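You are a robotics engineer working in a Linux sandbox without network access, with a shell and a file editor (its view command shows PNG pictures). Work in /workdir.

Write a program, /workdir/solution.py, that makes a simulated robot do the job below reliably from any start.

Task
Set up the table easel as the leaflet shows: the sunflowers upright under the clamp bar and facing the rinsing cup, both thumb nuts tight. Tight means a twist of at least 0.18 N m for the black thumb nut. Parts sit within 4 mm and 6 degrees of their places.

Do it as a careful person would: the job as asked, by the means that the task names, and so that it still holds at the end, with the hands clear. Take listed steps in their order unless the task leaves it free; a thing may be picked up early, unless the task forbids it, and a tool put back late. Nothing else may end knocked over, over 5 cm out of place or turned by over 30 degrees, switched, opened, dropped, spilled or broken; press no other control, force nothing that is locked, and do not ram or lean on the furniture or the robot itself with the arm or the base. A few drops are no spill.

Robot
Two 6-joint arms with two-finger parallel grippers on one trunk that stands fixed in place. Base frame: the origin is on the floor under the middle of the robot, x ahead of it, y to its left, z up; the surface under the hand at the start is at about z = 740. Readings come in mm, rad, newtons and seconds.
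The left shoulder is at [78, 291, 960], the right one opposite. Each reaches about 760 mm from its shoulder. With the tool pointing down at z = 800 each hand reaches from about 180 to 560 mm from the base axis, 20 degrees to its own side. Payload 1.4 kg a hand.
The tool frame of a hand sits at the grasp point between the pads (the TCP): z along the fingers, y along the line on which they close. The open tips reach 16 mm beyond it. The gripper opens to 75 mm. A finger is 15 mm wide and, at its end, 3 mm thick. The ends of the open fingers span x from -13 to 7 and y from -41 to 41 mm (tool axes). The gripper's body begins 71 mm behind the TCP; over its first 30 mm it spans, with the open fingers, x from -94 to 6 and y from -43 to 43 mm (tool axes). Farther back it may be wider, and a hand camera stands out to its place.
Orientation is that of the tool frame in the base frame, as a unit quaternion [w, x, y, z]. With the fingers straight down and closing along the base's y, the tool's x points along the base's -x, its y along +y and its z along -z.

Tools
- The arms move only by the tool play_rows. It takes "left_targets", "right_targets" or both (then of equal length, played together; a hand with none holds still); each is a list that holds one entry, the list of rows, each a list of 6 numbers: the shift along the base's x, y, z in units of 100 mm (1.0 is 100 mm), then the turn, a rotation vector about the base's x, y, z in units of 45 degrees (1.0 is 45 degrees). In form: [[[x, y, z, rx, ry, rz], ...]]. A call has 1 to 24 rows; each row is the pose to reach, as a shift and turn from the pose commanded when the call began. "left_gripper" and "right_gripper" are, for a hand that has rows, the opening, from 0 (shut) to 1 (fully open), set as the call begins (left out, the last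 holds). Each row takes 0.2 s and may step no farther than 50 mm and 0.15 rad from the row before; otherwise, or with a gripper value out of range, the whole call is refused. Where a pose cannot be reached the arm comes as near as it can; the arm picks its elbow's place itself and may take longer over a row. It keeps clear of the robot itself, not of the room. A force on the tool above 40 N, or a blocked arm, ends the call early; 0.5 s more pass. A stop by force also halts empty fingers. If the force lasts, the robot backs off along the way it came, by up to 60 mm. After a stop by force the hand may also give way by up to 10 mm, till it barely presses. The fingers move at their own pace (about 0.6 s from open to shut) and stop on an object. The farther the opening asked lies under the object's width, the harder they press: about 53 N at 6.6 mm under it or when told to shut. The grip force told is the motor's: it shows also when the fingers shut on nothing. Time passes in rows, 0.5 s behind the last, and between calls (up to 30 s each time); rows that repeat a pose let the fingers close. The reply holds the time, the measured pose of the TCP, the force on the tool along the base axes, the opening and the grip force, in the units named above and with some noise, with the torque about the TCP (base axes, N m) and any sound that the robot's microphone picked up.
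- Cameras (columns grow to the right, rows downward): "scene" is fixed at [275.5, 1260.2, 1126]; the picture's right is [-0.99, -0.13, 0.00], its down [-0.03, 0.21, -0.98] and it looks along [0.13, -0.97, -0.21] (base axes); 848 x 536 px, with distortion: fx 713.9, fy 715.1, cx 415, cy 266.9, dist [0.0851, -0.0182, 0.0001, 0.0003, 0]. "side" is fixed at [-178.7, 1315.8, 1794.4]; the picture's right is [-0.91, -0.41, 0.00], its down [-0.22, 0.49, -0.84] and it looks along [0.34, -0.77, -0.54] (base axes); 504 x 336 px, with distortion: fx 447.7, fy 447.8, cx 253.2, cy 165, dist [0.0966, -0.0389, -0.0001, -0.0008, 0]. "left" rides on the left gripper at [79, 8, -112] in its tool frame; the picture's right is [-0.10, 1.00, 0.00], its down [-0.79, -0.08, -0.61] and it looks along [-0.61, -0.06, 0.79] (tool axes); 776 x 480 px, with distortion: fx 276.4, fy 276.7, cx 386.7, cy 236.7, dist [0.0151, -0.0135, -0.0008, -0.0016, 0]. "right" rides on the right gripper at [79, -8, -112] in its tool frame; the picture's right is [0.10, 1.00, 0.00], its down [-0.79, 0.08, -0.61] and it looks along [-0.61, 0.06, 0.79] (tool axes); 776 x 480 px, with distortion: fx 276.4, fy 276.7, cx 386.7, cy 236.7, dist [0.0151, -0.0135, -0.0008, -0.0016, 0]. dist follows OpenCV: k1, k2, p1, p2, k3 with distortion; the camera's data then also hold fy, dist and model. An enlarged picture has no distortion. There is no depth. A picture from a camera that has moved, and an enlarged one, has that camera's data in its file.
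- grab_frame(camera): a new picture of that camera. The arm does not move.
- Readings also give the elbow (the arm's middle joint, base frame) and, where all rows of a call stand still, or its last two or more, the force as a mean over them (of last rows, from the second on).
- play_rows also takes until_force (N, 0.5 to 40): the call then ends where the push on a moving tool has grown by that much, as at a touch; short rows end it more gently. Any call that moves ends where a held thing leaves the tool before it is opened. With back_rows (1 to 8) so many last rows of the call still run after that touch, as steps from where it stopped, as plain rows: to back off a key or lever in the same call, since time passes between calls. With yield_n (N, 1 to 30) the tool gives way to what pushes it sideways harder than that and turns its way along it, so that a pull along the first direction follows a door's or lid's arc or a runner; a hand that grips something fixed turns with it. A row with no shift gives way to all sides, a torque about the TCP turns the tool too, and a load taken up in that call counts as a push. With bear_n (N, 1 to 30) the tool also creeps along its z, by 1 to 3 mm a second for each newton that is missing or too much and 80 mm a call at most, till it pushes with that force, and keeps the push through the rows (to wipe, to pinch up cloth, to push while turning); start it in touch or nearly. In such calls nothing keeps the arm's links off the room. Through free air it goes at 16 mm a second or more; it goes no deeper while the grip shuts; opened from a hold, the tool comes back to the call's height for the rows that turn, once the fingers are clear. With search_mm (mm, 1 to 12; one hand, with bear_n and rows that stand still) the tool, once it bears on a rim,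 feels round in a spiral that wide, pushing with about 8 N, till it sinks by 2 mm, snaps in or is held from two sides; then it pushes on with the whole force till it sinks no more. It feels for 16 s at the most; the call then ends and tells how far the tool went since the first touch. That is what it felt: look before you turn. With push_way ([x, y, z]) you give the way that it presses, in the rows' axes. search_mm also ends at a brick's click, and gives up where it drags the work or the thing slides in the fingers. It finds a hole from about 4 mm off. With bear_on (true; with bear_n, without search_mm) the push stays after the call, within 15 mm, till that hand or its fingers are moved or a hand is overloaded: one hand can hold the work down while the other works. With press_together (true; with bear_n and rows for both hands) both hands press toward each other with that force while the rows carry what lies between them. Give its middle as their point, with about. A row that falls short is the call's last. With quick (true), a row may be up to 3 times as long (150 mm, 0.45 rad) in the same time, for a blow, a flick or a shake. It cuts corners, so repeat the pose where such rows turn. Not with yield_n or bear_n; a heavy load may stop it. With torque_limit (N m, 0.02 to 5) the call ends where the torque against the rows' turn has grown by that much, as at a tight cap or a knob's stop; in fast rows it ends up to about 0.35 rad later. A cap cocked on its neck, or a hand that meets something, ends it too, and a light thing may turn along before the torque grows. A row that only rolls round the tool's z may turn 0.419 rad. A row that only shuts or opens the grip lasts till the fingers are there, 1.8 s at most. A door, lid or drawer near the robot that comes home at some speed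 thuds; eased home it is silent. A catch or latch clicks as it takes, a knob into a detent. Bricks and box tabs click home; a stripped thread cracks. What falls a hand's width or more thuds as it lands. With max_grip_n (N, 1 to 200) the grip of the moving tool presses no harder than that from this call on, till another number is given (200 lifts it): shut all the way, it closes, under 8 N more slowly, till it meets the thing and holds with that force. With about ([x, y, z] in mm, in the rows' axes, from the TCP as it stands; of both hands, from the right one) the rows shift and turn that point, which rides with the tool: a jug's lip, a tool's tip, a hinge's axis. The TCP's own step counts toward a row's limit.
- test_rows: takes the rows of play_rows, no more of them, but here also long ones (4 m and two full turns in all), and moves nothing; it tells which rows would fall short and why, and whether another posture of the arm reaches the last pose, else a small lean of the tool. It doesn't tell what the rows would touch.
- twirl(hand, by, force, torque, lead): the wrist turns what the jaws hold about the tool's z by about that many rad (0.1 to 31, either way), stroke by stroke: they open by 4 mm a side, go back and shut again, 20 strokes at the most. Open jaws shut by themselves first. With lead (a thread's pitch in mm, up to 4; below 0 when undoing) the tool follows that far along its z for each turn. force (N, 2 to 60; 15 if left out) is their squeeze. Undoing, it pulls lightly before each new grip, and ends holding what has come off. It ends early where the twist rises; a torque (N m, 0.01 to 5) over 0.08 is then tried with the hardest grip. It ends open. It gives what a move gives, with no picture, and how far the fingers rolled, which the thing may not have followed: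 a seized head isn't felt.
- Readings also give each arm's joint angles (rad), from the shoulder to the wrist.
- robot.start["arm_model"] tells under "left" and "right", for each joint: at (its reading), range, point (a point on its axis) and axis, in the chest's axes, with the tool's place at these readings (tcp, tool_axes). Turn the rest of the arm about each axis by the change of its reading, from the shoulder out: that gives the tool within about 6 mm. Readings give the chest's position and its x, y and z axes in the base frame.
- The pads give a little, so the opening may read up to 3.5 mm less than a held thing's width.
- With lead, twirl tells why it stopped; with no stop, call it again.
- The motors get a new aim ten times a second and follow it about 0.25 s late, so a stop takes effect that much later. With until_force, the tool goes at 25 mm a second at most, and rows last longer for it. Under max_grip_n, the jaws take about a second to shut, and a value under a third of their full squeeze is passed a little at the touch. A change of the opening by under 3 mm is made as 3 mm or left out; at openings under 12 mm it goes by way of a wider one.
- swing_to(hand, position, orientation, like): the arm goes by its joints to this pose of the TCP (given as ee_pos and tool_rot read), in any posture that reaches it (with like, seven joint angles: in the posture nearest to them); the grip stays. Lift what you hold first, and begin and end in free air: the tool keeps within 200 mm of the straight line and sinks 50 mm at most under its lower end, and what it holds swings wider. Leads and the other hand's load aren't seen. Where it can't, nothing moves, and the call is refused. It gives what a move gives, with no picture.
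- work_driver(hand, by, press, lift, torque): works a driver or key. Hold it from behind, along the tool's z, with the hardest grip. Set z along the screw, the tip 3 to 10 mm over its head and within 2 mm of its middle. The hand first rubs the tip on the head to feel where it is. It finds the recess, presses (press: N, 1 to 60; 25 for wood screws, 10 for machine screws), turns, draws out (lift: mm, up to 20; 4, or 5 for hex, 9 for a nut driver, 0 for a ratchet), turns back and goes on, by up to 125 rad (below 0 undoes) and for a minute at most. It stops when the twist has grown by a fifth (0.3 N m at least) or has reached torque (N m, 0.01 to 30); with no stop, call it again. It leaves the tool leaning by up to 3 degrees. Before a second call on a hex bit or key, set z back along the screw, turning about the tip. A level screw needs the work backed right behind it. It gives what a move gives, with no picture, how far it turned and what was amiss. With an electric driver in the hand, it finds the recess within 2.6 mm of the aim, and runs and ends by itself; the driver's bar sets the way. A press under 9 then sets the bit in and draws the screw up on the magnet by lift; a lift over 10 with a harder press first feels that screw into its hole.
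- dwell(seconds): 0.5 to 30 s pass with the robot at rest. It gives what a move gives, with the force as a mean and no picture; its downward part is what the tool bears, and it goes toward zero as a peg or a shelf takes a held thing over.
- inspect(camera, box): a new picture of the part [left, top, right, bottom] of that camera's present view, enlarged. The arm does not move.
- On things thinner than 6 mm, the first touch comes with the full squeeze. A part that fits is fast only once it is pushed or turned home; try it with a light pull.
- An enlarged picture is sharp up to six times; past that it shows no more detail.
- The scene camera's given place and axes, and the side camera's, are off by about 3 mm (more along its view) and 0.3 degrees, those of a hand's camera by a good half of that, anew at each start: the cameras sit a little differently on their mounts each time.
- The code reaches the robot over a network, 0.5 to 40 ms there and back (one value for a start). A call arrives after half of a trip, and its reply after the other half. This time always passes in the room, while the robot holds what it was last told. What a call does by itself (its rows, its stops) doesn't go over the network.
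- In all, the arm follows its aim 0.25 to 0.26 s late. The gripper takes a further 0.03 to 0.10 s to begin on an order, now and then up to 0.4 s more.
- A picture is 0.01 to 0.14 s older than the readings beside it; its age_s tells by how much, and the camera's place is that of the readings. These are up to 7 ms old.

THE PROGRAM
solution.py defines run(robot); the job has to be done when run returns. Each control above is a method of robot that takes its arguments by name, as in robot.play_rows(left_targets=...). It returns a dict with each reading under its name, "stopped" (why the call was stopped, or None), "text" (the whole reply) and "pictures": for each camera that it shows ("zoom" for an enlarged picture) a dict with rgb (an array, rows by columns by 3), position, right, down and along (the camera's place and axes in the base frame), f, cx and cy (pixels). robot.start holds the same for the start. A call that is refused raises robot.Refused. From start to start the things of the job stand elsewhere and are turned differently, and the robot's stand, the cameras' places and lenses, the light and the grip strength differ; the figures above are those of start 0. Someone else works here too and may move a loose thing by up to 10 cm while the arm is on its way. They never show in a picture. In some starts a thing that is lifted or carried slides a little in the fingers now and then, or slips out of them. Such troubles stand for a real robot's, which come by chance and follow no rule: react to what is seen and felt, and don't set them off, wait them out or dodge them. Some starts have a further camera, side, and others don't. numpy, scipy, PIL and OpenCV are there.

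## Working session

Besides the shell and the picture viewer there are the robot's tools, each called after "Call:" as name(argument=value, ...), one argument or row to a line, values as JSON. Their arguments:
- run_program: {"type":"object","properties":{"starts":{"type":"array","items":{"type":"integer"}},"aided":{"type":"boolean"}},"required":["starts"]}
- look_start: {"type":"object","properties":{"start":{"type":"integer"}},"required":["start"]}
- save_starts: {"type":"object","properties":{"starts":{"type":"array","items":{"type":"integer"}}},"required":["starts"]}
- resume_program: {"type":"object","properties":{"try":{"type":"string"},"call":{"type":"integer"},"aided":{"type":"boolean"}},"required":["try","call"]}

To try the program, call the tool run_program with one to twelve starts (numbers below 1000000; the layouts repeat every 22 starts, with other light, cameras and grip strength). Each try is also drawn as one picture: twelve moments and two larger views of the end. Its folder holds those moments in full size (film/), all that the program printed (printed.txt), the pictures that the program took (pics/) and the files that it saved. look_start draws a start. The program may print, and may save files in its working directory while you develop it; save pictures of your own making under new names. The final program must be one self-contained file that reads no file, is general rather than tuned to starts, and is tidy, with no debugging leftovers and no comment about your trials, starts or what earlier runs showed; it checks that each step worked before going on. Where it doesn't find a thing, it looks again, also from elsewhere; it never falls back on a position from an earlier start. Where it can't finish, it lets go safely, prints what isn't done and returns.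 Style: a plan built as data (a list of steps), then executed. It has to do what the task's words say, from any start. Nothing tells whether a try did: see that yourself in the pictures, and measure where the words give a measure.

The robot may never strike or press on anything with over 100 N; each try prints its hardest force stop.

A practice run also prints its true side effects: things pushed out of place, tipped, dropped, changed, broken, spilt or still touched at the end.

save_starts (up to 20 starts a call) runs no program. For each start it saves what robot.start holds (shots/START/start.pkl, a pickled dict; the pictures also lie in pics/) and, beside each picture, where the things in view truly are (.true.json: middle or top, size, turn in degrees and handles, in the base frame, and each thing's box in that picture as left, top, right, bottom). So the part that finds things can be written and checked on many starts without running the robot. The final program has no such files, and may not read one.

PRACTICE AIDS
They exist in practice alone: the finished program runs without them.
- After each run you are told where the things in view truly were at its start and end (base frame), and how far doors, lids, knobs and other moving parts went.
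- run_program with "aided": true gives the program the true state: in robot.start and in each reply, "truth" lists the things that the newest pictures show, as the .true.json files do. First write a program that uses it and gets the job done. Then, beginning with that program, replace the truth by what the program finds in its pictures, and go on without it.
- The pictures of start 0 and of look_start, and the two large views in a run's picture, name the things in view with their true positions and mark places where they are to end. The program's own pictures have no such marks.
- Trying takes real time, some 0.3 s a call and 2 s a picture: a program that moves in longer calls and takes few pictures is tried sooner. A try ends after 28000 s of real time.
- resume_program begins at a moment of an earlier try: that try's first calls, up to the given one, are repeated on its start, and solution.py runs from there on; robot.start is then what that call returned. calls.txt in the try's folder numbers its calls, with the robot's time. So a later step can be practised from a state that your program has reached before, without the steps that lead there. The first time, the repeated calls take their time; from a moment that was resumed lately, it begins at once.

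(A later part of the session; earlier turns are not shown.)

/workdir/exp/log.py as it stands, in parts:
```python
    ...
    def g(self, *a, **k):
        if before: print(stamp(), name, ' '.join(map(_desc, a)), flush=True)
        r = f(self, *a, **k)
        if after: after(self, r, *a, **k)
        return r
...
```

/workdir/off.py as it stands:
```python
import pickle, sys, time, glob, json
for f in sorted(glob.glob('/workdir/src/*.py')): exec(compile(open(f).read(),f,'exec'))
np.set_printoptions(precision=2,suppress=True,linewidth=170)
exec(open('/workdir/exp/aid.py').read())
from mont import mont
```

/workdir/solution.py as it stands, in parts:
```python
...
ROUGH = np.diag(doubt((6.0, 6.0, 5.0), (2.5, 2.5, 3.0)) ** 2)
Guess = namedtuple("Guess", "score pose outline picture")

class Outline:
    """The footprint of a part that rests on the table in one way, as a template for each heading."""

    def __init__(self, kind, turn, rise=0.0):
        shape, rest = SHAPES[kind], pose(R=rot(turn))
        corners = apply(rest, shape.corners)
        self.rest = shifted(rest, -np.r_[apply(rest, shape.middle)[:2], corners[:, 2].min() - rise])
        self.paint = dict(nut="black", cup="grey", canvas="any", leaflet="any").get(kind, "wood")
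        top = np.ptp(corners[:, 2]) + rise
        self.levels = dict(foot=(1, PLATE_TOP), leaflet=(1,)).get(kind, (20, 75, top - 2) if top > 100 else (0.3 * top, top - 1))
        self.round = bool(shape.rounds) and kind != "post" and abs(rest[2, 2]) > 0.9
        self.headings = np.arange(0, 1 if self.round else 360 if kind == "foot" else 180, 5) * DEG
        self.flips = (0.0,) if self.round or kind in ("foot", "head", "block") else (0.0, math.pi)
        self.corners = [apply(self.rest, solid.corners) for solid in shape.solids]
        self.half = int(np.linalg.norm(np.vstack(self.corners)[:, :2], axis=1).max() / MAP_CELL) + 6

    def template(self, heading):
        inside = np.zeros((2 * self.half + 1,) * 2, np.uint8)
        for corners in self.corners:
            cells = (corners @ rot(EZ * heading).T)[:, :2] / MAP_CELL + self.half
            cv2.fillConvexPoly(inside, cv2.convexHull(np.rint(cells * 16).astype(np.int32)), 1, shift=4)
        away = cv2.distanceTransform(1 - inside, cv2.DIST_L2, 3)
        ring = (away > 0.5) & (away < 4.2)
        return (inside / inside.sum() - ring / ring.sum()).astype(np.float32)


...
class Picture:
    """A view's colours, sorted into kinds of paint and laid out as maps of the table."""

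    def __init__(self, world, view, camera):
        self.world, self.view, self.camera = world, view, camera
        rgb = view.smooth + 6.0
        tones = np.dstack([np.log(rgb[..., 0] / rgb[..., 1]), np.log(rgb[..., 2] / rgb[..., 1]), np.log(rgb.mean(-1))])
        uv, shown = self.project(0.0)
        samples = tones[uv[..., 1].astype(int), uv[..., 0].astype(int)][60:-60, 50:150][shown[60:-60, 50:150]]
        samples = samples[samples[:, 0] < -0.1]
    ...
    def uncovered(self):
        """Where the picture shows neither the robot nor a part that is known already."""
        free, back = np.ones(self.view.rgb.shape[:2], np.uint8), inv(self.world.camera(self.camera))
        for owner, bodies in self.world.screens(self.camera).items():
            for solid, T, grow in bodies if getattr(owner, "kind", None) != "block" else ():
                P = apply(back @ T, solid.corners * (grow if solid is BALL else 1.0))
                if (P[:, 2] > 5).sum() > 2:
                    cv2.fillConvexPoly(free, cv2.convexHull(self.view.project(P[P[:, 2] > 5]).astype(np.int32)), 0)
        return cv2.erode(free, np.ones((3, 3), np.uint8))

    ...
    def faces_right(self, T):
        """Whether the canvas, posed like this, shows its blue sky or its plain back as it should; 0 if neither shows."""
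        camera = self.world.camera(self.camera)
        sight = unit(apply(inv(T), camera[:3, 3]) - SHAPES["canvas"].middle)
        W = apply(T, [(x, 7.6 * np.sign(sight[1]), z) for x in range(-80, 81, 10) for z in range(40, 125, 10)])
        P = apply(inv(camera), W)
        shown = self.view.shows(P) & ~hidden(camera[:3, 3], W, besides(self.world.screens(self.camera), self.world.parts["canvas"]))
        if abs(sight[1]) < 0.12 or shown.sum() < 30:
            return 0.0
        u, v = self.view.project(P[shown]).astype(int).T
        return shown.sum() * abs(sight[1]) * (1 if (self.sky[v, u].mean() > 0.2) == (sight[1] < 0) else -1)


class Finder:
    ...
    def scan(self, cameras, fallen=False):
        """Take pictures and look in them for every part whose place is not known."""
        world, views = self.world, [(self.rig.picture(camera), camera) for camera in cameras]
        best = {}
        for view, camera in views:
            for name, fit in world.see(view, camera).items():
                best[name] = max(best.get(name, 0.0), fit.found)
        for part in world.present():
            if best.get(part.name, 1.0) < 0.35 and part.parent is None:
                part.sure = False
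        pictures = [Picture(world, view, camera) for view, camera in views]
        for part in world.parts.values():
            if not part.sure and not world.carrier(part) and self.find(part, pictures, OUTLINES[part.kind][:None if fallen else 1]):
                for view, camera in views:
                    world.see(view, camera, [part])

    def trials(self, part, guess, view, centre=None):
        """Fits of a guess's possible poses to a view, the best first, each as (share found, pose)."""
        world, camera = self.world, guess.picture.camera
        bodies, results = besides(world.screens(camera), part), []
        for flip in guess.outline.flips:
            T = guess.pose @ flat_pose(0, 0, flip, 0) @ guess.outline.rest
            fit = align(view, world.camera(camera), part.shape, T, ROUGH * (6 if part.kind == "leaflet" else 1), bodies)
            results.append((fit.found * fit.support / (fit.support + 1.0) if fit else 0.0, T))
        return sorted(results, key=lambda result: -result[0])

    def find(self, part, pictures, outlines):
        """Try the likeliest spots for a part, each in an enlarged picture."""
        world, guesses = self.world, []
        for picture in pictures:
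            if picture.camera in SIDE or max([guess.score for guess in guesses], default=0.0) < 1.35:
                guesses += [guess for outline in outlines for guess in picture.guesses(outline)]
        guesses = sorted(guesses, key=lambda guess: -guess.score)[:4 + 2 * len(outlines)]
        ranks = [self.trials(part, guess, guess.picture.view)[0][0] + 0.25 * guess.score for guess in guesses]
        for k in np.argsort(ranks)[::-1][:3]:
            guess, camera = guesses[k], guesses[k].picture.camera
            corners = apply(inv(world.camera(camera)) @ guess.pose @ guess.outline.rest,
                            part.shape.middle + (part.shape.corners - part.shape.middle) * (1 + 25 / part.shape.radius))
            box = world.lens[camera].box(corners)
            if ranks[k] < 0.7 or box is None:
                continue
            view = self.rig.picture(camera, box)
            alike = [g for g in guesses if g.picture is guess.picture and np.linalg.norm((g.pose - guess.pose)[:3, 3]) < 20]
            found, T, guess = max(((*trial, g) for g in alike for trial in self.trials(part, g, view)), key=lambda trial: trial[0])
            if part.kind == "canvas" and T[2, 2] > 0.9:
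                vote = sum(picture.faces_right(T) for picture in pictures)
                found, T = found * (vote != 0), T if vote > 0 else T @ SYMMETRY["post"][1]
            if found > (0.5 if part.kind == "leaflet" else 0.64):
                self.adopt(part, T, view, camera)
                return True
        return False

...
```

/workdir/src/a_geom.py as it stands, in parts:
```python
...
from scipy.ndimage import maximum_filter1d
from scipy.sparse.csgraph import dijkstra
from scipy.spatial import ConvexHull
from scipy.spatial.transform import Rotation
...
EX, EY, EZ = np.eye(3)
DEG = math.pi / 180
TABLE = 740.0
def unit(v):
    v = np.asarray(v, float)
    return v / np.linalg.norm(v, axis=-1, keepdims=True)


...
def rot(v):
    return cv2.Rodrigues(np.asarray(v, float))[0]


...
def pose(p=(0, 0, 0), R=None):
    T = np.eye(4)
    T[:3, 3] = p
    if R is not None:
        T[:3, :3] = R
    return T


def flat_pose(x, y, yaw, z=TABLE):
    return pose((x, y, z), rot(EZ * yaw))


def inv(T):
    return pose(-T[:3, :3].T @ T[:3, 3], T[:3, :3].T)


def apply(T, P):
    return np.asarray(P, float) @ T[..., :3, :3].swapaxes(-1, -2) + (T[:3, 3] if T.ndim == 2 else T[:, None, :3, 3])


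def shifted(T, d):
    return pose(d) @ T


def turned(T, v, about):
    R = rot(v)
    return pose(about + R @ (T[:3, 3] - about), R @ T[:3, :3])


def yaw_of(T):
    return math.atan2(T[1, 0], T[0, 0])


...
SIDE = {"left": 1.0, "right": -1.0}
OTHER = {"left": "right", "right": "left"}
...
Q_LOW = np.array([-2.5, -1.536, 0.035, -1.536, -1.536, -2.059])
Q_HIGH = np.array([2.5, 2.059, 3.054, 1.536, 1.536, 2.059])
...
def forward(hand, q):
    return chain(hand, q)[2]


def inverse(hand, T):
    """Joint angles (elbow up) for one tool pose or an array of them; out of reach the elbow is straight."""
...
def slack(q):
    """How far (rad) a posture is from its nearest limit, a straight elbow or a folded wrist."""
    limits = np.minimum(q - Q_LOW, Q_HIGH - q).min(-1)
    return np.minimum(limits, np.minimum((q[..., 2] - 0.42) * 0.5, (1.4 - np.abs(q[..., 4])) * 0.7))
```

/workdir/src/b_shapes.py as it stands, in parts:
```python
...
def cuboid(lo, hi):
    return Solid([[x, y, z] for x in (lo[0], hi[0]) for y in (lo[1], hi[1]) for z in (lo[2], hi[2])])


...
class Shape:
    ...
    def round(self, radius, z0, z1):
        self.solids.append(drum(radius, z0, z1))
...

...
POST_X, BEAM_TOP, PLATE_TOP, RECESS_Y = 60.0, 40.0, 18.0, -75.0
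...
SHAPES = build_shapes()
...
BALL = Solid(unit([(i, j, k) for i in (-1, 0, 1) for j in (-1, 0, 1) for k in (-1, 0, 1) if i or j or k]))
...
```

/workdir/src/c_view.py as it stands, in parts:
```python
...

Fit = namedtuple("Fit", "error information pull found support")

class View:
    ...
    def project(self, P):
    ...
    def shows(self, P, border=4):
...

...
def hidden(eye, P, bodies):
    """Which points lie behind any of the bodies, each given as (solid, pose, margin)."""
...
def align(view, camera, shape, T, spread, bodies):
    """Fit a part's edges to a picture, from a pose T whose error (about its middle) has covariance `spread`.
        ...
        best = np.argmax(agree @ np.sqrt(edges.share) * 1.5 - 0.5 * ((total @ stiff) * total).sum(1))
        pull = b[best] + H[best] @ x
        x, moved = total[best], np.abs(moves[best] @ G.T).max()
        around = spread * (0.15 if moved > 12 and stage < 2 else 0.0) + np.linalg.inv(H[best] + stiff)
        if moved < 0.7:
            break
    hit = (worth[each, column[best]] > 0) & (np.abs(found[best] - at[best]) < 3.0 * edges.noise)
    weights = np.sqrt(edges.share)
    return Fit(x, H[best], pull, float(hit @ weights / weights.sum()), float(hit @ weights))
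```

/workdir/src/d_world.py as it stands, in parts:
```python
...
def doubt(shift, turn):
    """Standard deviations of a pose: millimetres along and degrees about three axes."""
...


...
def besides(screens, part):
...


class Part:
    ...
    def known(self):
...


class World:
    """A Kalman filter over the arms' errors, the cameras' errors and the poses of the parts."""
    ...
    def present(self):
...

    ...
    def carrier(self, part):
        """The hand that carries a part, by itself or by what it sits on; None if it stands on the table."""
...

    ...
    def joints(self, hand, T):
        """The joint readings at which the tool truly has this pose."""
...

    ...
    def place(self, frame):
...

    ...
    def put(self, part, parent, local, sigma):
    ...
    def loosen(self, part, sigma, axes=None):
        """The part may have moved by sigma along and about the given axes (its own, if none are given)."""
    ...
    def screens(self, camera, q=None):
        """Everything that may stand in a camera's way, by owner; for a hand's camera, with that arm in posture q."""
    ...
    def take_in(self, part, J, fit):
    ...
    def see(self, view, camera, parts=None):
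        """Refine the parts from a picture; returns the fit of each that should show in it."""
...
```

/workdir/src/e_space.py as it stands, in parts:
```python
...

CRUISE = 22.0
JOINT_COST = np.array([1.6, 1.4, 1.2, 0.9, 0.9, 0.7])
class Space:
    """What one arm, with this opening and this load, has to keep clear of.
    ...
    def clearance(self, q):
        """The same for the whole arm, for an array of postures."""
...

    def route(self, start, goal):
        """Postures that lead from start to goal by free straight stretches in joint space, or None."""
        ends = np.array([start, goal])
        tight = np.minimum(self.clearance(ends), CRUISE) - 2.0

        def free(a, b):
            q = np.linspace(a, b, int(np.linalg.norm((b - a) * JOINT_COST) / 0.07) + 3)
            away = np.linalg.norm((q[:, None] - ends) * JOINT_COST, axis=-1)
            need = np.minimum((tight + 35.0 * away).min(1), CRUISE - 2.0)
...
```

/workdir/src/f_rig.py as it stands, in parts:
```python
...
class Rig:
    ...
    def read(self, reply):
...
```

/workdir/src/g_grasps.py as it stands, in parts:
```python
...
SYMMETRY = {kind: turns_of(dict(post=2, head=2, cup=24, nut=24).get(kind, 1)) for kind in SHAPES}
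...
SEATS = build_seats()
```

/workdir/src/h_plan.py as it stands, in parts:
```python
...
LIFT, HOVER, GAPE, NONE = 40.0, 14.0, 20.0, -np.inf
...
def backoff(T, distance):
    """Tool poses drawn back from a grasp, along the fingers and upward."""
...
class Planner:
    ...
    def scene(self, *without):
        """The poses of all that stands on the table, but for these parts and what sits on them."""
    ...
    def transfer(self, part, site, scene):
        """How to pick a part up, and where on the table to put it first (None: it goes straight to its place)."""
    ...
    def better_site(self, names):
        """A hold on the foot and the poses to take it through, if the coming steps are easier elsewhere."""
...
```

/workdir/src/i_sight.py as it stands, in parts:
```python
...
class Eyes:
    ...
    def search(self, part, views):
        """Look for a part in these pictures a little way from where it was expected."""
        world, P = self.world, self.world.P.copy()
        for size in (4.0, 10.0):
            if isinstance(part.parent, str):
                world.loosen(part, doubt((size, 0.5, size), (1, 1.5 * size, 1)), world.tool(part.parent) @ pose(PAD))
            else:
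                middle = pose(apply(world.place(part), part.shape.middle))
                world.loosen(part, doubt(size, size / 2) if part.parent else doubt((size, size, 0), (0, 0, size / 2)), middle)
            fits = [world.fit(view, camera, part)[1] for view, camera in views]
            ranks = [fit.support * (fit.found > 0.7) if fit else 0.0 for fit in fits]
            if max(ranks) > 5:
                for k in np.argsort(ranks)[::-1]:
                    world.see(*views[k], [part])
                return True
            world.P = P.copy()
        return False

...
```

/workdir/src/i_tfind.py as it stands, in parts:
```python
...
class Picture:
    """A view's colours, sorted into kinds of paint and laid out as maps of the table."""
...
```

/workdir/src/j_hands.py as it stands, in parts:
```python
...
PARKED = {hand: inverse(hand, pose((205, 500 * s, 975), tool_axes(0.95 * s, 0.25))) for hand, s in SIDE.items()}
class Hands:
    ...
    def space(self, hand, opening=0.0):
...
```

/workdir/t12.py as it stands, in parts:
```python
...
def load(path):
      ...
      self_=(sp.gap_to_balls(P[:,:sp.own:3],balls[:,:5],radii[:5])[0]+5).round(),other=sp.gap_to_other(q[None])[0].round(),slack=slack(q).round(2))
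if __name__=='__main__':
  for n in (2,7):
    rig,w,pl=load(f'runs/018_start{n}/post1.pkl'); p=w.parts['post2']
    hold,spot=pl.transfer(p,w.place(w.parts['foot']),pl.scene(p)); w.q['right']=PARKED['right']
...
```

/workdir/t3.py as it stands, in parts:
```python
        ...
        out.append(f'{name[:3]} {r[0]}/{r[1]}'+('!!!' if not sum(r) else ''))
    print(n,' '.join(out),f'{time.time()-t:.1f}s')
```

View /workdir/runs/018_start2/film.png

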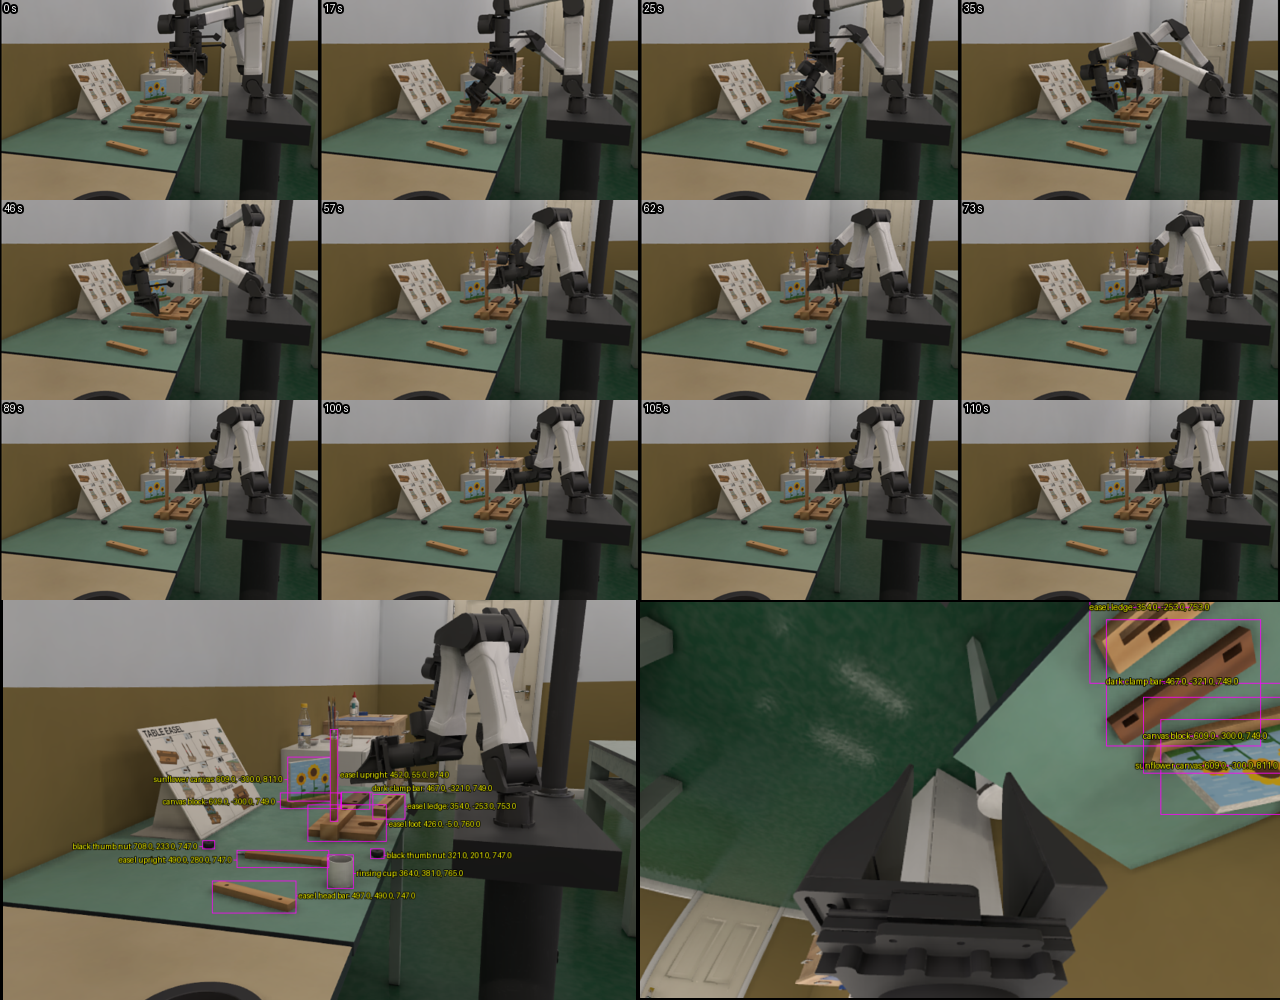

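```bash
cd /workdir; cat mon.txt | head -3; python3 - <<'E'
p='src/e_space.py'; s=open(p).read()
i=s.index("    def route(self, start, goal):")
s=s[:i]+'''    def route(self, start, goal, tries=500):
        """Postures that lead from start to goal by free straight stretches in joint space, or None."""
        ends, rng = np.array([start, goal]), np.random.default_rng(0)
        tight = np.minimum(self.clearance(ends), CRUISE) - 2.0
        narrow = min(slack(ends).min() - 0.01, 0.03)

        def free(a, b):
            """The postures on the way from a to b, as far as it is free, and whether that is all the way."""
            q = np.linspace(a, b, int(span(b - a) / 0.06) + 3)
            need = np.minimum((tight + 35.0 * span(q[:, None] - ends)).min(1), CRUISE)
            for first in range(1, len(q), 5):
                some = slice(first, first + 5)
                blocked = (self.clearance(q[some]) < need[some]) | (slack(q[some]) < narrow)
                if blocked.any():
                    return q[:first + blocked.argmax()], False
            return q, True

        def grow(tree, target):
            """A tree holds ways from one end; lengthen the one that ends nearest to the target."""
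            way = tree[span(np.array([way[-1] for way in tree]) - target).argmin()]
            q, arrived = free(way[-1], target)
            tree += [way + [posture] for posture in q[1:][::-1][0 if arrived else 1::5][::-1]]
            return way + [target] if arrived else None

        if free(start, goal)[1]:
            return [start, goal]
        trees = [[[start]], [[goal]]]
        for k in range(tries):
            tree, count = trees[k % 2], len(trees[k % 2])
            grow(tree, self.near(tree[rng.integers(count)][-1], rng))
            rest = len(tree) > count and grow(trees[1 - k % 2], tree[-1][-1])
            if rest:
                way = tree[-1] + rest[-2::-1]
                return straightened(way[::-1] if k % 2 else way, lambda a, b: free(a, b)[1], rng)
        return None

    def near(self, q, rng):
        """A posture to try from q: by the joints, or with the tool shifted (mostly up and back) and turned about the vertical."""
        if rng.random() < 0.35 and not self.upright:
            return np.clip(q + rng.normal(0, 0.6, 6) / JOINT_COST, Q_LOW, Q_HIGH)
        T = forward(self.hand, q)
        shift = rng.normal(50 * EZ - 40 * T[:3, 2], 70) * rng.uniform(0.4, 1.6)
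        return inverse(self.hand, shifted(turned(T, rng.normal(0, 0.5) * rng.random() * EZ, T[:3, 3]), shift))


def span(step):
    return np.linalg.norm(step * JOINT_COST, axis=-1)


def straightened(way, free, rng):
    """The way without needless corners, and with those that stay drawn in."""
    for _ in range(3):
        short, done = [way[0]], 0
        for k in range(1, len(way)):
            if k > done:
                done = next((j for j in range(len(way) - 1, k, -1) if free(short[-1], way[j])), k)
                short.append(way[done])
        way = short
        for k in range(1, len(way) - 1):
            corner = way[k] + rng.uniform(0.2, 0.5) * ((way[k - 1] + way[k + 1]) / 2 - way[k])
            if free(way[k - 1], corner) and free(corner, way[k + 1]):
                way[k] = corner
    return way
'''
s=s.replace("CRUISE = 22.0","CRUISE = 20.0")
open(p,'w').write(s)
p='src/a_geom.py'; s=open(p).read(); s=s.replace("from scipy.sparse.csgraph import dijkstra\n",""); open(p,'w').write(s)
E
cat > t13.py <<'E'
exec(open('/workdir/t12.py').read().split("if __name__")[0])
def tr(sp,a,b,label):
    t=time.time(); way=sp.route(a,b); print(label, None if way is None else (len(way), round(sum(span(y-x) for x,y in zip(way,way[1:])),1), round(span(b-a),1)), f'{time.time()-t:.1f}s', sp.clearance(np.array([a,b])).round())
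for n in (2,7):
    rig,w,pl=load(f'runs/018_start{n}/post1.pkl'); p=w.parts['post2']
    hold,spot=pl.transfer(p,w.place(w.parts['foot']),pl.scene(p)); w.q['right']=PARKED['right']
    q=w.joints('left',backoff(w.place(p)@hold.tool,55.)); tr(Space(w,'left',38),w.q['left'],q,n)
for n in (3,5,6):
    rig,w,pl=load(f'runs/018_start{n}/post2.pkl'); p=w.parts['ledge']; H=Hands(rig,None,pl)
    hold,spot=pl.transfer(p,w.place(w.parts['foot']),pl.scene(p)); h=hold.hand; w.q[OTHER[h]]=PARKED[OTHER[h]]
    w.q[h]=w.joints(h,shifted(w.place(p)@hold.tool,LIFT*EZ)); p.parent,p.local=h,inv(hold.tool); w.opening[h]=50
    tr(H.space(h),w.q[h],w.joints(h,shifted(spot,LIFT*EZ)@hold.tool),n)
rig,w,pl=load(f'runs/018_start16/post2.pkl'); hold,way=pl.better_site(list(SEATS)[2:]); h=hold.hand;  w.q[OTHER[h]]=PARKED[OTHER[h]]
tr(Space(w,h,64),w.q[h],w.joints(h,backoff(way[0]@hold.tool,55.)),16)
E
export OMP_NUM_THREADS=1 OPENBLAS_NUM_THREADS=1; timeout 400 python3 t13.py; grep -n "" runs/018_start11/printed.txt | sed -n '/bring/,$p' | tail -48 | head -24 | cut -c1-190
```

```text
bash: line 113: setsid: command not found
2 (5, np.float64(4.7), np.float64(3.4)) 0.6s [35. 40.]
7 (4, np.float64(3.9), np.float64(3.0)) 0.3s [32. 40.]
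3 (4, np.float64(4.4), np.float64(1.9)) 1.0s [30. 40.]
5 (4, np.float64(4.4), np.float64(2.6)) 1.0s [27. 40.]
6 (4, np.float64(3.2), np.float64(2.6)) 0.4s [28. 40.]
16 (4, np.float64(4.6), np.float64(2.7)) 0.6s [25. 29.]
112:     see 108 right foot:0.99 post2:0.96
113:     see 109 left foot:0.85 post1:0.82 post2:1.00
114:     see 110 side foot:0.96 post2:0.91
115:   inhand [ 0.82  0.11 -2.76] [ 0.04 -0.36  0.01] foot [ 585.94 -101.15] 105.0 h 65.6 d [ 6.67 -2.79] r [-0.07 -1.07  0.07] 
116:## saved over_post2 at call 110
117:[110 117s 597r] align left post2 36.00 0.50
118:     see 112 scene foot:0.99 post1:0.95 post2:0.98
119:     see 113 right foot:0.98 post2:0.91
120:     see 114 left foot:0.87 post2:1.00
121:     see 115 side foot:0.95 post2:0.94
122:   inhand [ 0.43  0.12 -3.1 ] [ 0.05 -0.33  0.03] foot [ 585.99 -101.2 ] 105.0 h 40.9 d [0.49 0.39] r [ 0.3  -0.25  0.08] F 
123:     settle 3.32 h 43.8 d [-2.44 -1.45] r [-0.29  0.46  0.03] F [-4.9  4.7  0.4] M [0.   0.03 0.01]
124:[119 121s 621r] sink left post2 39.00 10.00
125:     bear 2 -0N h 38.9 d [-0.03 -0.12] r [-0.13  0.17  0.03] F [-2.7  2.8  1.2] M [0.06 0.   0.03]
126:[120 122s 625r] sink left post2 31.00 2.50
127:     bear 2 -0N h 38.1 d [ 0.03 -0.19] r [-0.11  0.15  0.04] F [-0.2  0.6  1. ] M [0.05 0.07 0.08]
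128:     bear 2 -0N h 35.2 d [0.7  0.09] r [-0.   -0.06  0.05] F [-0.5 -1.5  1.5] M [0.05 0.01 0.01]
129:     bear 2 -0N h 35.3 d [-0.72 -1.18] r [-0.29  0.01 -0.13] F [ 3.6 -3.9  0.6] M [ 0.01  0.18 -0.02]
130:     bear 9 1N h 29.0 d [0.08 0.5 ] r [-0.09  0.52  0.08] F [-3.8  4.8  1. ] M [-0.06 -0.1   0.02]
131:[124 127s 647r] sink left post2 0 10.00
132:     bear 2 -0N h 20.6 d [0.69 0.65] r [0.01 0.34 0.08] F [ 3.1 -2.4 -1. ] M [0.07 0.06 0.01]
133:     bear 2 -0N h 10.3 d [0.2 1.5] r [ 0.15  0.09 -0.02] F [-2.2  3.2  2.2] M [ 0.03  0.06 -0.03]
134:     bear 2 -0N h 0.7 d [-0.1   0.66] r [ 0.   -0.01 -0.15] F [-4.5  5.   2.9] M [-0.02  0.05 -0.06]
135:     bear 2 -0N h 1.4 d [-0.36  0.71] r [ 0.08  0.04 -0.08] F [-2.8  3.5  0.9] M [ 0.05  0.08 -0.04]
```

```bash
cd /workdir; python3 mm.py 3 620 runs/018_start11/o0134.jpg runs/018_start11/o0135.jpg runs/018_start11/o0136.jpg; cat mm.py
```

```text
import cv2, numpy as np, sys
cols=int(sys.argv[1]); W=int(sys.argv[2]); H=W*480//776
ims=[cv2.resize(cv2.imread(f),(W,H),interpolation=cv2.INTER_AREA) for f in sys.argv[3:]]
for im,f in zip(ims,sys.argv[3:]): cv2.putText(im,f.split('/')[-1],(4,14),0,0.45,(255,255,255),1)
while len(ims)%cols: ims.append(ims[0]*0)
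cv2.imwrite('/workdir/v.png',np.vstack([np.hstack(ims[i:i+cols]) for i in range(0,len(ims),cols)]))
```

View /workdir/v.png

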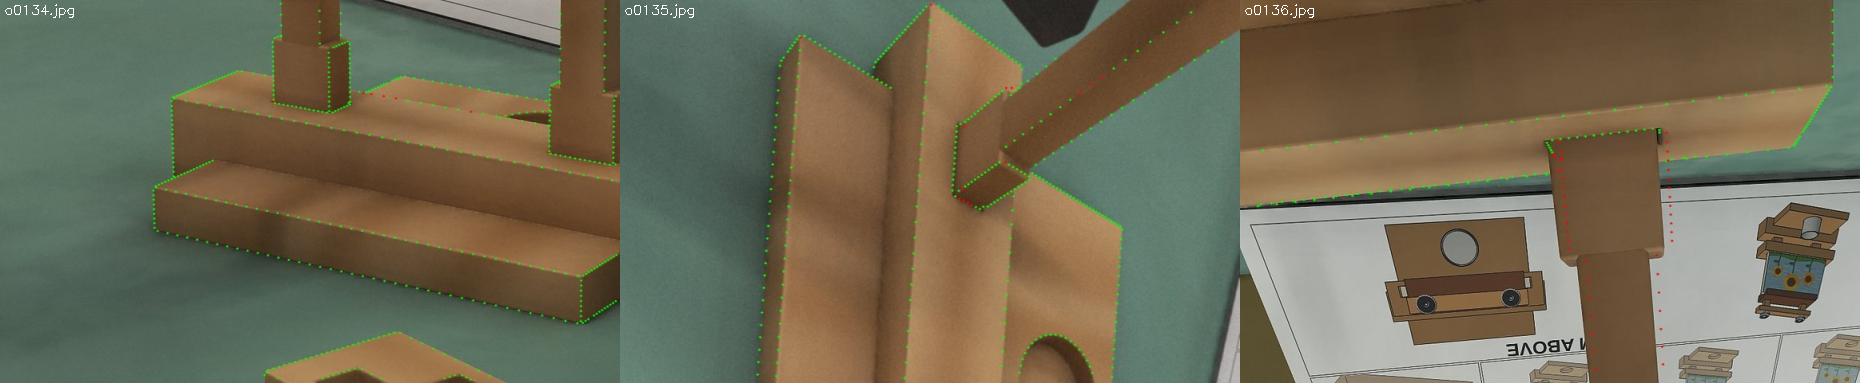

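```bash
cd /workdir; cat > t14.py <<'E'
exec(open('/workdir/t3.py').read().split("if __name__")[0])
ims=[]
for n,c in ((7,'right'),(11,'left'),(3,'scene')):
    st=pickle.load(open(f'shots/{n}/start.pkl','rb')); w=World(st); P=Picture(w,w.lens[c],c); im=w.lens[c].rgb[:,:,::-1].copy()
    rgb=w.lens[c].smooth+6; red,blue,light=np.moveaxis(np.dstack([np.log(rgb[...,0]/rgb[...,1]),np.log(rgb[...,2]/rgb[...,1]),np.log(rgb.mean(-1))])-P.table,-1,0)
    m=np.zeros_like(im); m[P.sky]=(255,0,0); m[(P.paints['grey']>0)&(light>0.1)&~P.sky]=(255,255,255); m[P.paints['wood']>0]=(0,128,255); m[P.paints['black']>0]=(90,90,90)
    ims.append(np.vstack([cv2.resize(x,(620,384)) for x in (im,m)]))
cv2.imwrite('v.png',np.hstack(ims))
E
python3 t14.py
```

```text
(no output)
```

View /workdir/v.png

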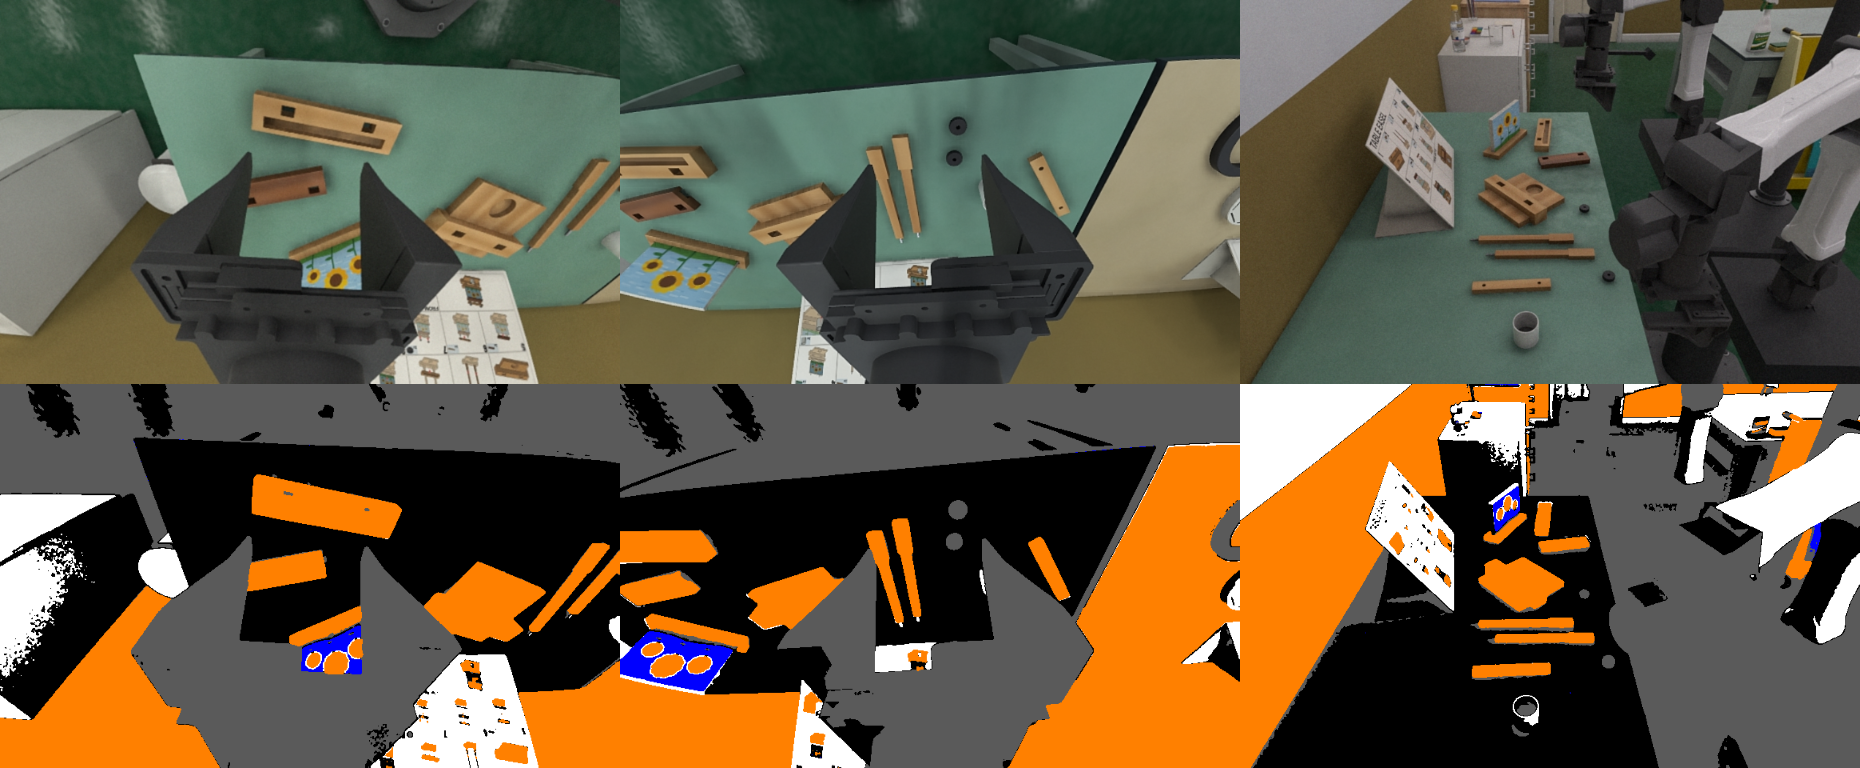

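```bash
cd /workdir; cat > src/i_tfind.py <<'E'
# ---------------------------------------------------------------- finding the parts

MAP_CELL, MAP_CORNER, MAP_SIZE = 3.0, np.array([150.0, -690.0]), (460, 290)
ROUGH = np.diag(doubt((6.0, 6.0, 5.0), (2.5, 2.5, 3.0)) ** 2)
CANVAS_RISE = 6.0
Guess = namedtuple("Guess", "score pose outline picture")


class Outline:
    """The footprint of a part that rests on the table in one way, as a template for each heading."""

    def __init__(self, kind, turn, paint):
        shape, rest, rise = SHAPES[kind], pose(R=rot(turn)), CANVAS_RISE * (kind == "canvas")
        bodies = [apply(rest, solid.corners) for solid in shape.solids[:2 if kind == "post" else None]]
        lo, hi = np.vstack(bodies).min(0), np.vstack(bodies).max(0)
        shift, top = -np.r_[(lo + hi)[:2] / 2, lo[2] - rise], hi[2] - lo[2] + rise
        self.rest, self.paint = shifted(rest, shift), paint
        self.bodies = self.painted = [corners + shift for corners in bodies]
        if kind == "leaflet":
            self.painted = [cuboid((-210, 0, 0), (210, 40, 1)).corners + shift]
        self.levels = dict(foot=(1, PLATE_TOP), leaflet=(3,), canvas=(40, top - 8)).get(kind, (0.3 * top, top - 1))
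        upright = kind in ("nut", "cup") and abs(rest[2, 2]) > 0.9
        self.headings = np.arange(0, 1 if upright else 360 if kind in ("foot", "leaflet") else 180, 5) * DEG
        self.flips = (0.0,) if upright or kind in ("foot", "leaflet", "head", "block") else (0.0, math.pi)
        self.half = int(np.linalg.norm(np.vstack(self.bodies)[:, :2], axis=1).max() / MAP_CELL) + 6

    def stamp(self, bodies, heading):
        inside = np.zeros((2 * self.half + 1,) * 2, np.uint8)
        for corners in bodies:
            cells = (corners @ rot(EZ * heading).T)[:, :2] / MAP_CELL + self.half
            cv2.fillConvexPoly(inside, cv2.convexHull(np.rint(cells * 16).astype(np.int32)), 1, shift=4)
        return inside

    def template(self, heading):
        inside = self.stamp(self.painted, heading)
        ring = (cv2.distanceTransform(1 - inside, cv2.DIST_L2, 3) < 4.2) & (self.stamp(self.bodies + self.painted, heading) == 0)
        return (inside / inside.sum() - ring / ring.sum()).astype(np.float32)


def build_outlines():
    """For each kind: how it is laid out, and then how else it may look or lie after a fall."""
    up, over, left, right = 0 * EX, math.pi * EX, -math.pi / 2 * EX, math.pi / 2 * EX
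    turns = dict(foot=[up], post=[left, math.pi / 2 * EY], ledge=[up, over, left, right], clamp=[up, over, left, right],
                 head=[up, over, left], nut=[up, over], cup=[up, over, left], block=[up], leaflet=[up], canvas=[up])
    paints = dict(nut="black", cup="grey", canvas="sky", leaflet="paper")
    outlines = {kind: [Outline(kind, turn, paints.get(kind, "wood")) for turn in some] for kind, some in turns.items()}
    outlines["canvas"].append(Outline("canvas", up, "paper"))
    return outlines


OUTLINES = build_outlines()


def blobs(mask, least):
    """The convex outlines of a mask's patches of at least so many pixels, the largest first."""
    contours = cv2.findContours(mask.astype(np.uint8), cv2.RETR_EXTERNAL, cv2.CHAIN_APPROX_SIMPLE)[0]
    return [cv2.convexHull(c) for c in sorted(contours, key=cv2.contourArea, reverse=True) if cv2.contourArea(c) >= least]


def filled(outlines, size):
    mask = np.zeros(size, np.uint8)
    for outline in outlines:
        cv2.fillConvexPoly(mask, outline, 1)
    return mask


class Picture:
    """A view's colours, sorted into kinds of paint and laid out as maps of the table."""

    def __init__(self, world, view, camera):
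        self.world, self.view, self.camera = world, view, camera
        rgb = view.smooth + 6.0
        tones = np.dstack([np.log(rgb[..., 0] / rgb[..., 1]), np.log(rgb[..., 2] / rgb[..., 1]), np.log(rgb.mean(-1))])
        samples = self.mapped(tones, 0.0)[60:-60, 50:150].reshape(-1, 3)
        samples = samples[samples[:, 0] < -0.1]
        table = np.median(samples, axis=0) if len(samples) > 200 else np.array([-0.23, -0.13, 4.7])
        red, blue, light = np.moveaxis(tones - table, -1, 0)
        coloured, wood = (np.hypot(red, blue) - 0.1) / 0.05, (red - blue - 0.4) / 0.12
        grey, self.sky = np.minimum(coloured, -wood), blue - red > 0.06
        sky = cv2.morphologyEx(self.sky.astype(np.uint8), cv2.MORPH_CLOSE, np.ones((5, 5), np.uint8))
        paints = dict(wood=wood, grey=grey, black=np.minimum(-wood, (-0.42 - light) / 0.12),
                      sky=2.0 * filled(blobs(sky, 60), red.shape) - 1, table=np.minimum(-coloured, (light + 0.35) / 0.1),
                      paper=2.0 * filled(blobs((grey > 0) & (light > -0.1) & ~self.sky, 400), red.shape) - 1)
        self.paints = {name: np.clip(mask, -1, 1).astype(np.float32) for name, mask in paints.items()}

    def mapped(self, image, level):
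        """An image as it falls on the level plane at this height over the table; 0 where it shows nothing."""
        y, x = np.indices(MAP_SIZE) * MAP_CELL
        P = np.dstack([x + MAP_CORNER[0], y + MAP_CORNER[1], np.full(MAP_SIZE, TABLE + level)])
        P = apply(inv(self.world.camera(self.camera)), P.reshape(-1, 3))
        uv = np.where(self.view.shows(P)[:, None], self.view.project(P), -9.0).astype(np.float32).reshape(MAP_SIZE + (2,))
        return cv2.remap(image, uv[..., 0], uv[..., 1], cv2.INTER_LINEAR)

    def table(self):
        """Map cells at the rim of the largest patch of bare table."""
        bare = cv2.erode((self.mapped(self.paints["table"], 0.0) > 0).astype(np.uint8), np.ones((5, 5), np.uint8))
        return blobs(bare, 1500)[:1]

    def uncovered(self):
        """Where the picture shows neither the robot nor a part that is known already."""
        free, back = np.ones(self.view.rgb.shape[:2], np.uint8), inv(self.world.camera(self.camera))
        for owner, bodies in self.world.screens(self.camera).items():
            for solid, T, grow in bodies if getattr(owner, "kind", None) != "block" else ():
                P = apply(back @ T, solid.corners * (grow if solid is BALL else 1.0))
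                if (P[:, 2] > 5).sum() > 2:
                    cv2.fillConvexPoly(free, cv2.convexHull(self.view.project(P[P[:, 2] > 5]).astype(np.int32)), 0)
        return cv2.erode(free, np.ones((3, 3), np.uint8))

    def guesses(self, outline, table, count=3):
        mask = self.paints[outline.paint] * self.uncovered()
        column = np.min([self.mapped(mask, level) for level in outline.levels], axis=0)
        if (column > 0.5).sum() < 20:
            return []
        scores = np.array([cv2.filter2D(column, -1, outline.template(a), borderType=cv2.BORDER_CONSTANT) for a in outline.headings])
        best, found = scores.max(0) * table, []
        for _ in range(count):
            j, i = np.unravel_index(best.argmax(), MAP_SIZE)
            if best[j, i] > 0.6:
                T = flat_pose(*(MAP_CORNER + MAP_CELL * np.array([i, j])), outline.headings[scores[:, j, i].argmax()])
                found.append(Guess(float(best[j, i]), T, outline, self))
            best[max(j - 10, 0):j + 11, max(i - 10, 0):i + 11] = 0.0
        return found

    def faces_right(self, T):
        """Whether the canvas, posed like this, shows its blue sky or its plain back as it should; 0 if neither shows."""
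        camera = self.world.camera(self.camera)
        sight = unit(apply(inv(T), camera[:3, 3]) - SHAPES["canvas"].middle)
        W = apply(T, [(x, 7.6 * np.sign(sight[1]), z) for x in range(-80, 81, 10) for z in range(40, 125, 10)])
        P = apply(inv(camera), W)
        shown = self.view.shows(P) & ~hidden(camera[:3, 3], W, besides(self.world.screens(self.camera), self.world.parts["canvas"]))
        if abs(sight[1]) < 0.12 or shown.sum() < 30:
            return 0.0
        u, v = self.view.project(P[shown]).astype(int).T
        return shown.sum() * abs(sight[1]) * (1 if (self.sky[v, u].mean() > 0.2) == (sight[1] < 0) else -1)


class Finder:
    def __init__(self, rig):
        self.rig, self.world, self.patches = rig, rig.world, []

    def scan(self, cameras, fallen=False):
        """Take pictures and look in them for every part whose place is not known."""
        world, views = self.world, [(self.rig.picture(camera), camera) for camera in cameras]
        fits = [world.see(view, camera) for view, camera in views]
        for part in world.present():
            some = [fit[part.name] for fit in fits if part.name in fit]
            if part.parent is None and some and max(fit.found for fit in some) < 0.4 and max(fit.expected for fit in some) > 12:
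                part.sure = False
        pictures = [Picture(world, view, camera) for view, camera in views]
        self.patches += [patch for picture in pictures for patch in picture.table()]
        table = filled([cv2.convexHull(np.vstack(self.patches))] if self.patches else [], MAP_SIZE)
        for part in world.parts.values():
            if not part.sure and not world.carrier(part) and self.find(part, pictures, OUTLINES[part.kind][:None if fallen else 1], table):
                found = [part] + self.under(part)
                for view, camera in views:
                    world.see(view, camera, found)

    def under(self, part):
        """The canvas stands on its block."""
        block = self.world.parts["block"]
        if part.kind != "canvas" or block.sure:
            return []
        self.world.put(block, None, flat_pose(*part.local[:2, 3], yaw_of(part.local)), doubt((8, 4, 0.05), (0.02, 0.02, 2)))
        return [block]

    def trials(self, part, guess, view):
        """Fits of a guess's possible poses to a view, the best first, each as (share found, pose)."""
        world, camera = self.world, guess.picture.camera
        bodies, results = besides(world.screens(camera), part), []
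        for flip in guess.outline.flips:
            T = guess.pose @ flat_pose(0, 0, flip, 0) @ guess.outline.rest
            fit = align(view, world.camera(camera), part.shape, T, self.leeway(part), bodies + self.stand(part, T))
            results.append((fit.found * fit.expected / (fit.expected + 1.0) if fit else 0.0, T))
        return sorted(results, key=lambda result: -result[0])

    @staticmethod
    def leeway(part):
        return ROUGH * dict(leaflet=6, canvas=2).get(part.kind, 1)

    @staticmethod
    def stand(part, T):
        return [(SHAPES["block"].solids[0], shifted(T, -CANVAS_RISE * EZ), 0.0)] if part.kind == "canvas" else []

    def find(self, part, pictures, outlines, table):
        """Try the likeliest spots for a part, each in an enlarged picture."""
        world, guesses = self.world, []
        for picture in pictures:
            if picture.camera in SIDE or max([guess.score for guess in guesses], default=0.0) < 1.5:
                guesses += [guess for outline in outlines for guess in picture.guesses(outline, table)]
        guesses = sorted(guesses, key=lambda guess: -guess.score)[:4 + 2 * len(outlines)]
        ranks = [self.trials(part, guess, guess.picture.view)[0][0] + 0.4 * guess.score for guess in guesses]
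        for k in np.argsort(ranks)[::-1][:3]:
            guess, camera = guesses[k], guesses[k].picture.camera
            corners = apply(inv(world.camera(camera)) @ guess.pose @ guess.outline.rest,
                            part.shape.middle + (part.shape.corners - part.shape.middle) * (1 + 25 / part.shape.radius))
            box = world.lens[camera].box(corners)
            if ranks[k] < 0.9 or box is None:
                continue
            view = self.rig.picture(camera, box)
            alike = [g for g in guesses if g.picture is guess.picture and np.linalg.norm((g.pose - guess.pose)[:3, 3]) < 20]
            found, T = max((trial for g in alike for trial in self.trials(part, g, view)), key=lambda trial: trial[0])
            if part.kind == "canvas":
                vote = sum(picture.faces_right(T) for picture in pictures)
                found, T = found * (vote != 0), T if vote > 0 else T @ SYMMETRY["post"][1]
            if found > (0.5 if part.kind == "leaflet" else 0.64) and found + 0.4 * guess.score > 1.1:
                self.adopt(part, T, view, camera)
                return True
        return False

    def adopt(self, part, T, view, camera):
        world = self.world
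        world.put(part, None, T, doubt((0.02, 0.02, 0.3), (2.0, 0.1, 0.02)) if part.kind == "canvas" else doubt(0.05, 0.02))
        world.loosen(part, doubt((25, 25, 0), (0, 0, 6)), pose(apply(T, part.shape.middle)))
        J, fit = world.fit(view, camera, part, {**world.screens(camera), "stand": self.stand(part, T)}, self.leeway(part))
        if fit:
            world.take_in(part, J, fit)
E
python3 - <<'E'
p='/workdir/src/c_view.py'; s=open(p).read()
s=s.replace('"error information pull found support"','"error information pull found expected"').replace("float(hit @ weights / weights.sum()), float(hit @ weights))","float(hit @ weights / weights.sum()), float(weights.sum()))")
open(p,'w').write(s)
p='/workdir/src/i_sight.py'; s=open(p).read()
s=s.replace("fit.support * (fit.found > 0.7)","fit.expected * fit.found * (fit.found > 0.7)")
open(p,'w').write(s)
E
export OMP_NUM_THREADS=1 OPENBLAS_NUM_THREADS=1; (timeout 500 python3 t11.py 0 1 2 3 4 5 6 7 8 9 > a.txt 2>&1 &); timeout 500 python3 t11.py 10 11 12 13 14 15 16 17 18 19 > b.txt 2>&1; sleep 8; cat a.txt b.txt
```

```text
0 leaf [904. 173.] -142 11 8s
1 leaf [ 618. -550.] 121 canvas:MISSING block:MISSING 14 8s
2 leaflet:MISSING canvas:MISSING 13 8s
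3 leaf [ 851. -216.] -81 11 7s
4 leaf [ 839. -254.] -76 canvas:429mm/172deg block:425mm/8deg 11 8s
5 leaf [ 806. -171.] -90 11 8s
6 leaf [ 744. -138.] -82 11 7s
7 leaflet:MISSING canvas:MISSING block:MISSING 12 8s
8 leaf [ 759. -156.] -106 canvas:MISSING block:260mm/15deg 11 9s
9 leaf [ 805. -249.] -99 canvas:MISSING cup:7mm/6deg 11 10s
10 leaflet:MISSING canvas:8mm/0deg block:8mm/0deg post1:7mm/0deg clamp:8mm/0deg head:687mm/58deg 11 7s
11 leaf [881.  25.] -88 11 9s
12 leaf [ 848. -157.] -82 11 8s
13 leaf [707. -91.] -90 11 7s
14 leaf [767. 262.] -118 canvas:MISSING block:335mm/10deg 14 9s
15 leaf [ 716. -259.] 124 12 8s
16 leaf [777. 110.] -137 11 8s
17 leaf [ 828. -414.] -36 11 7s
18 leaf [ 914. -341.] -27 11 7s
19 leaflet:MISSING block:7mm/0deg cup:7mm/4deg 13 8s
```

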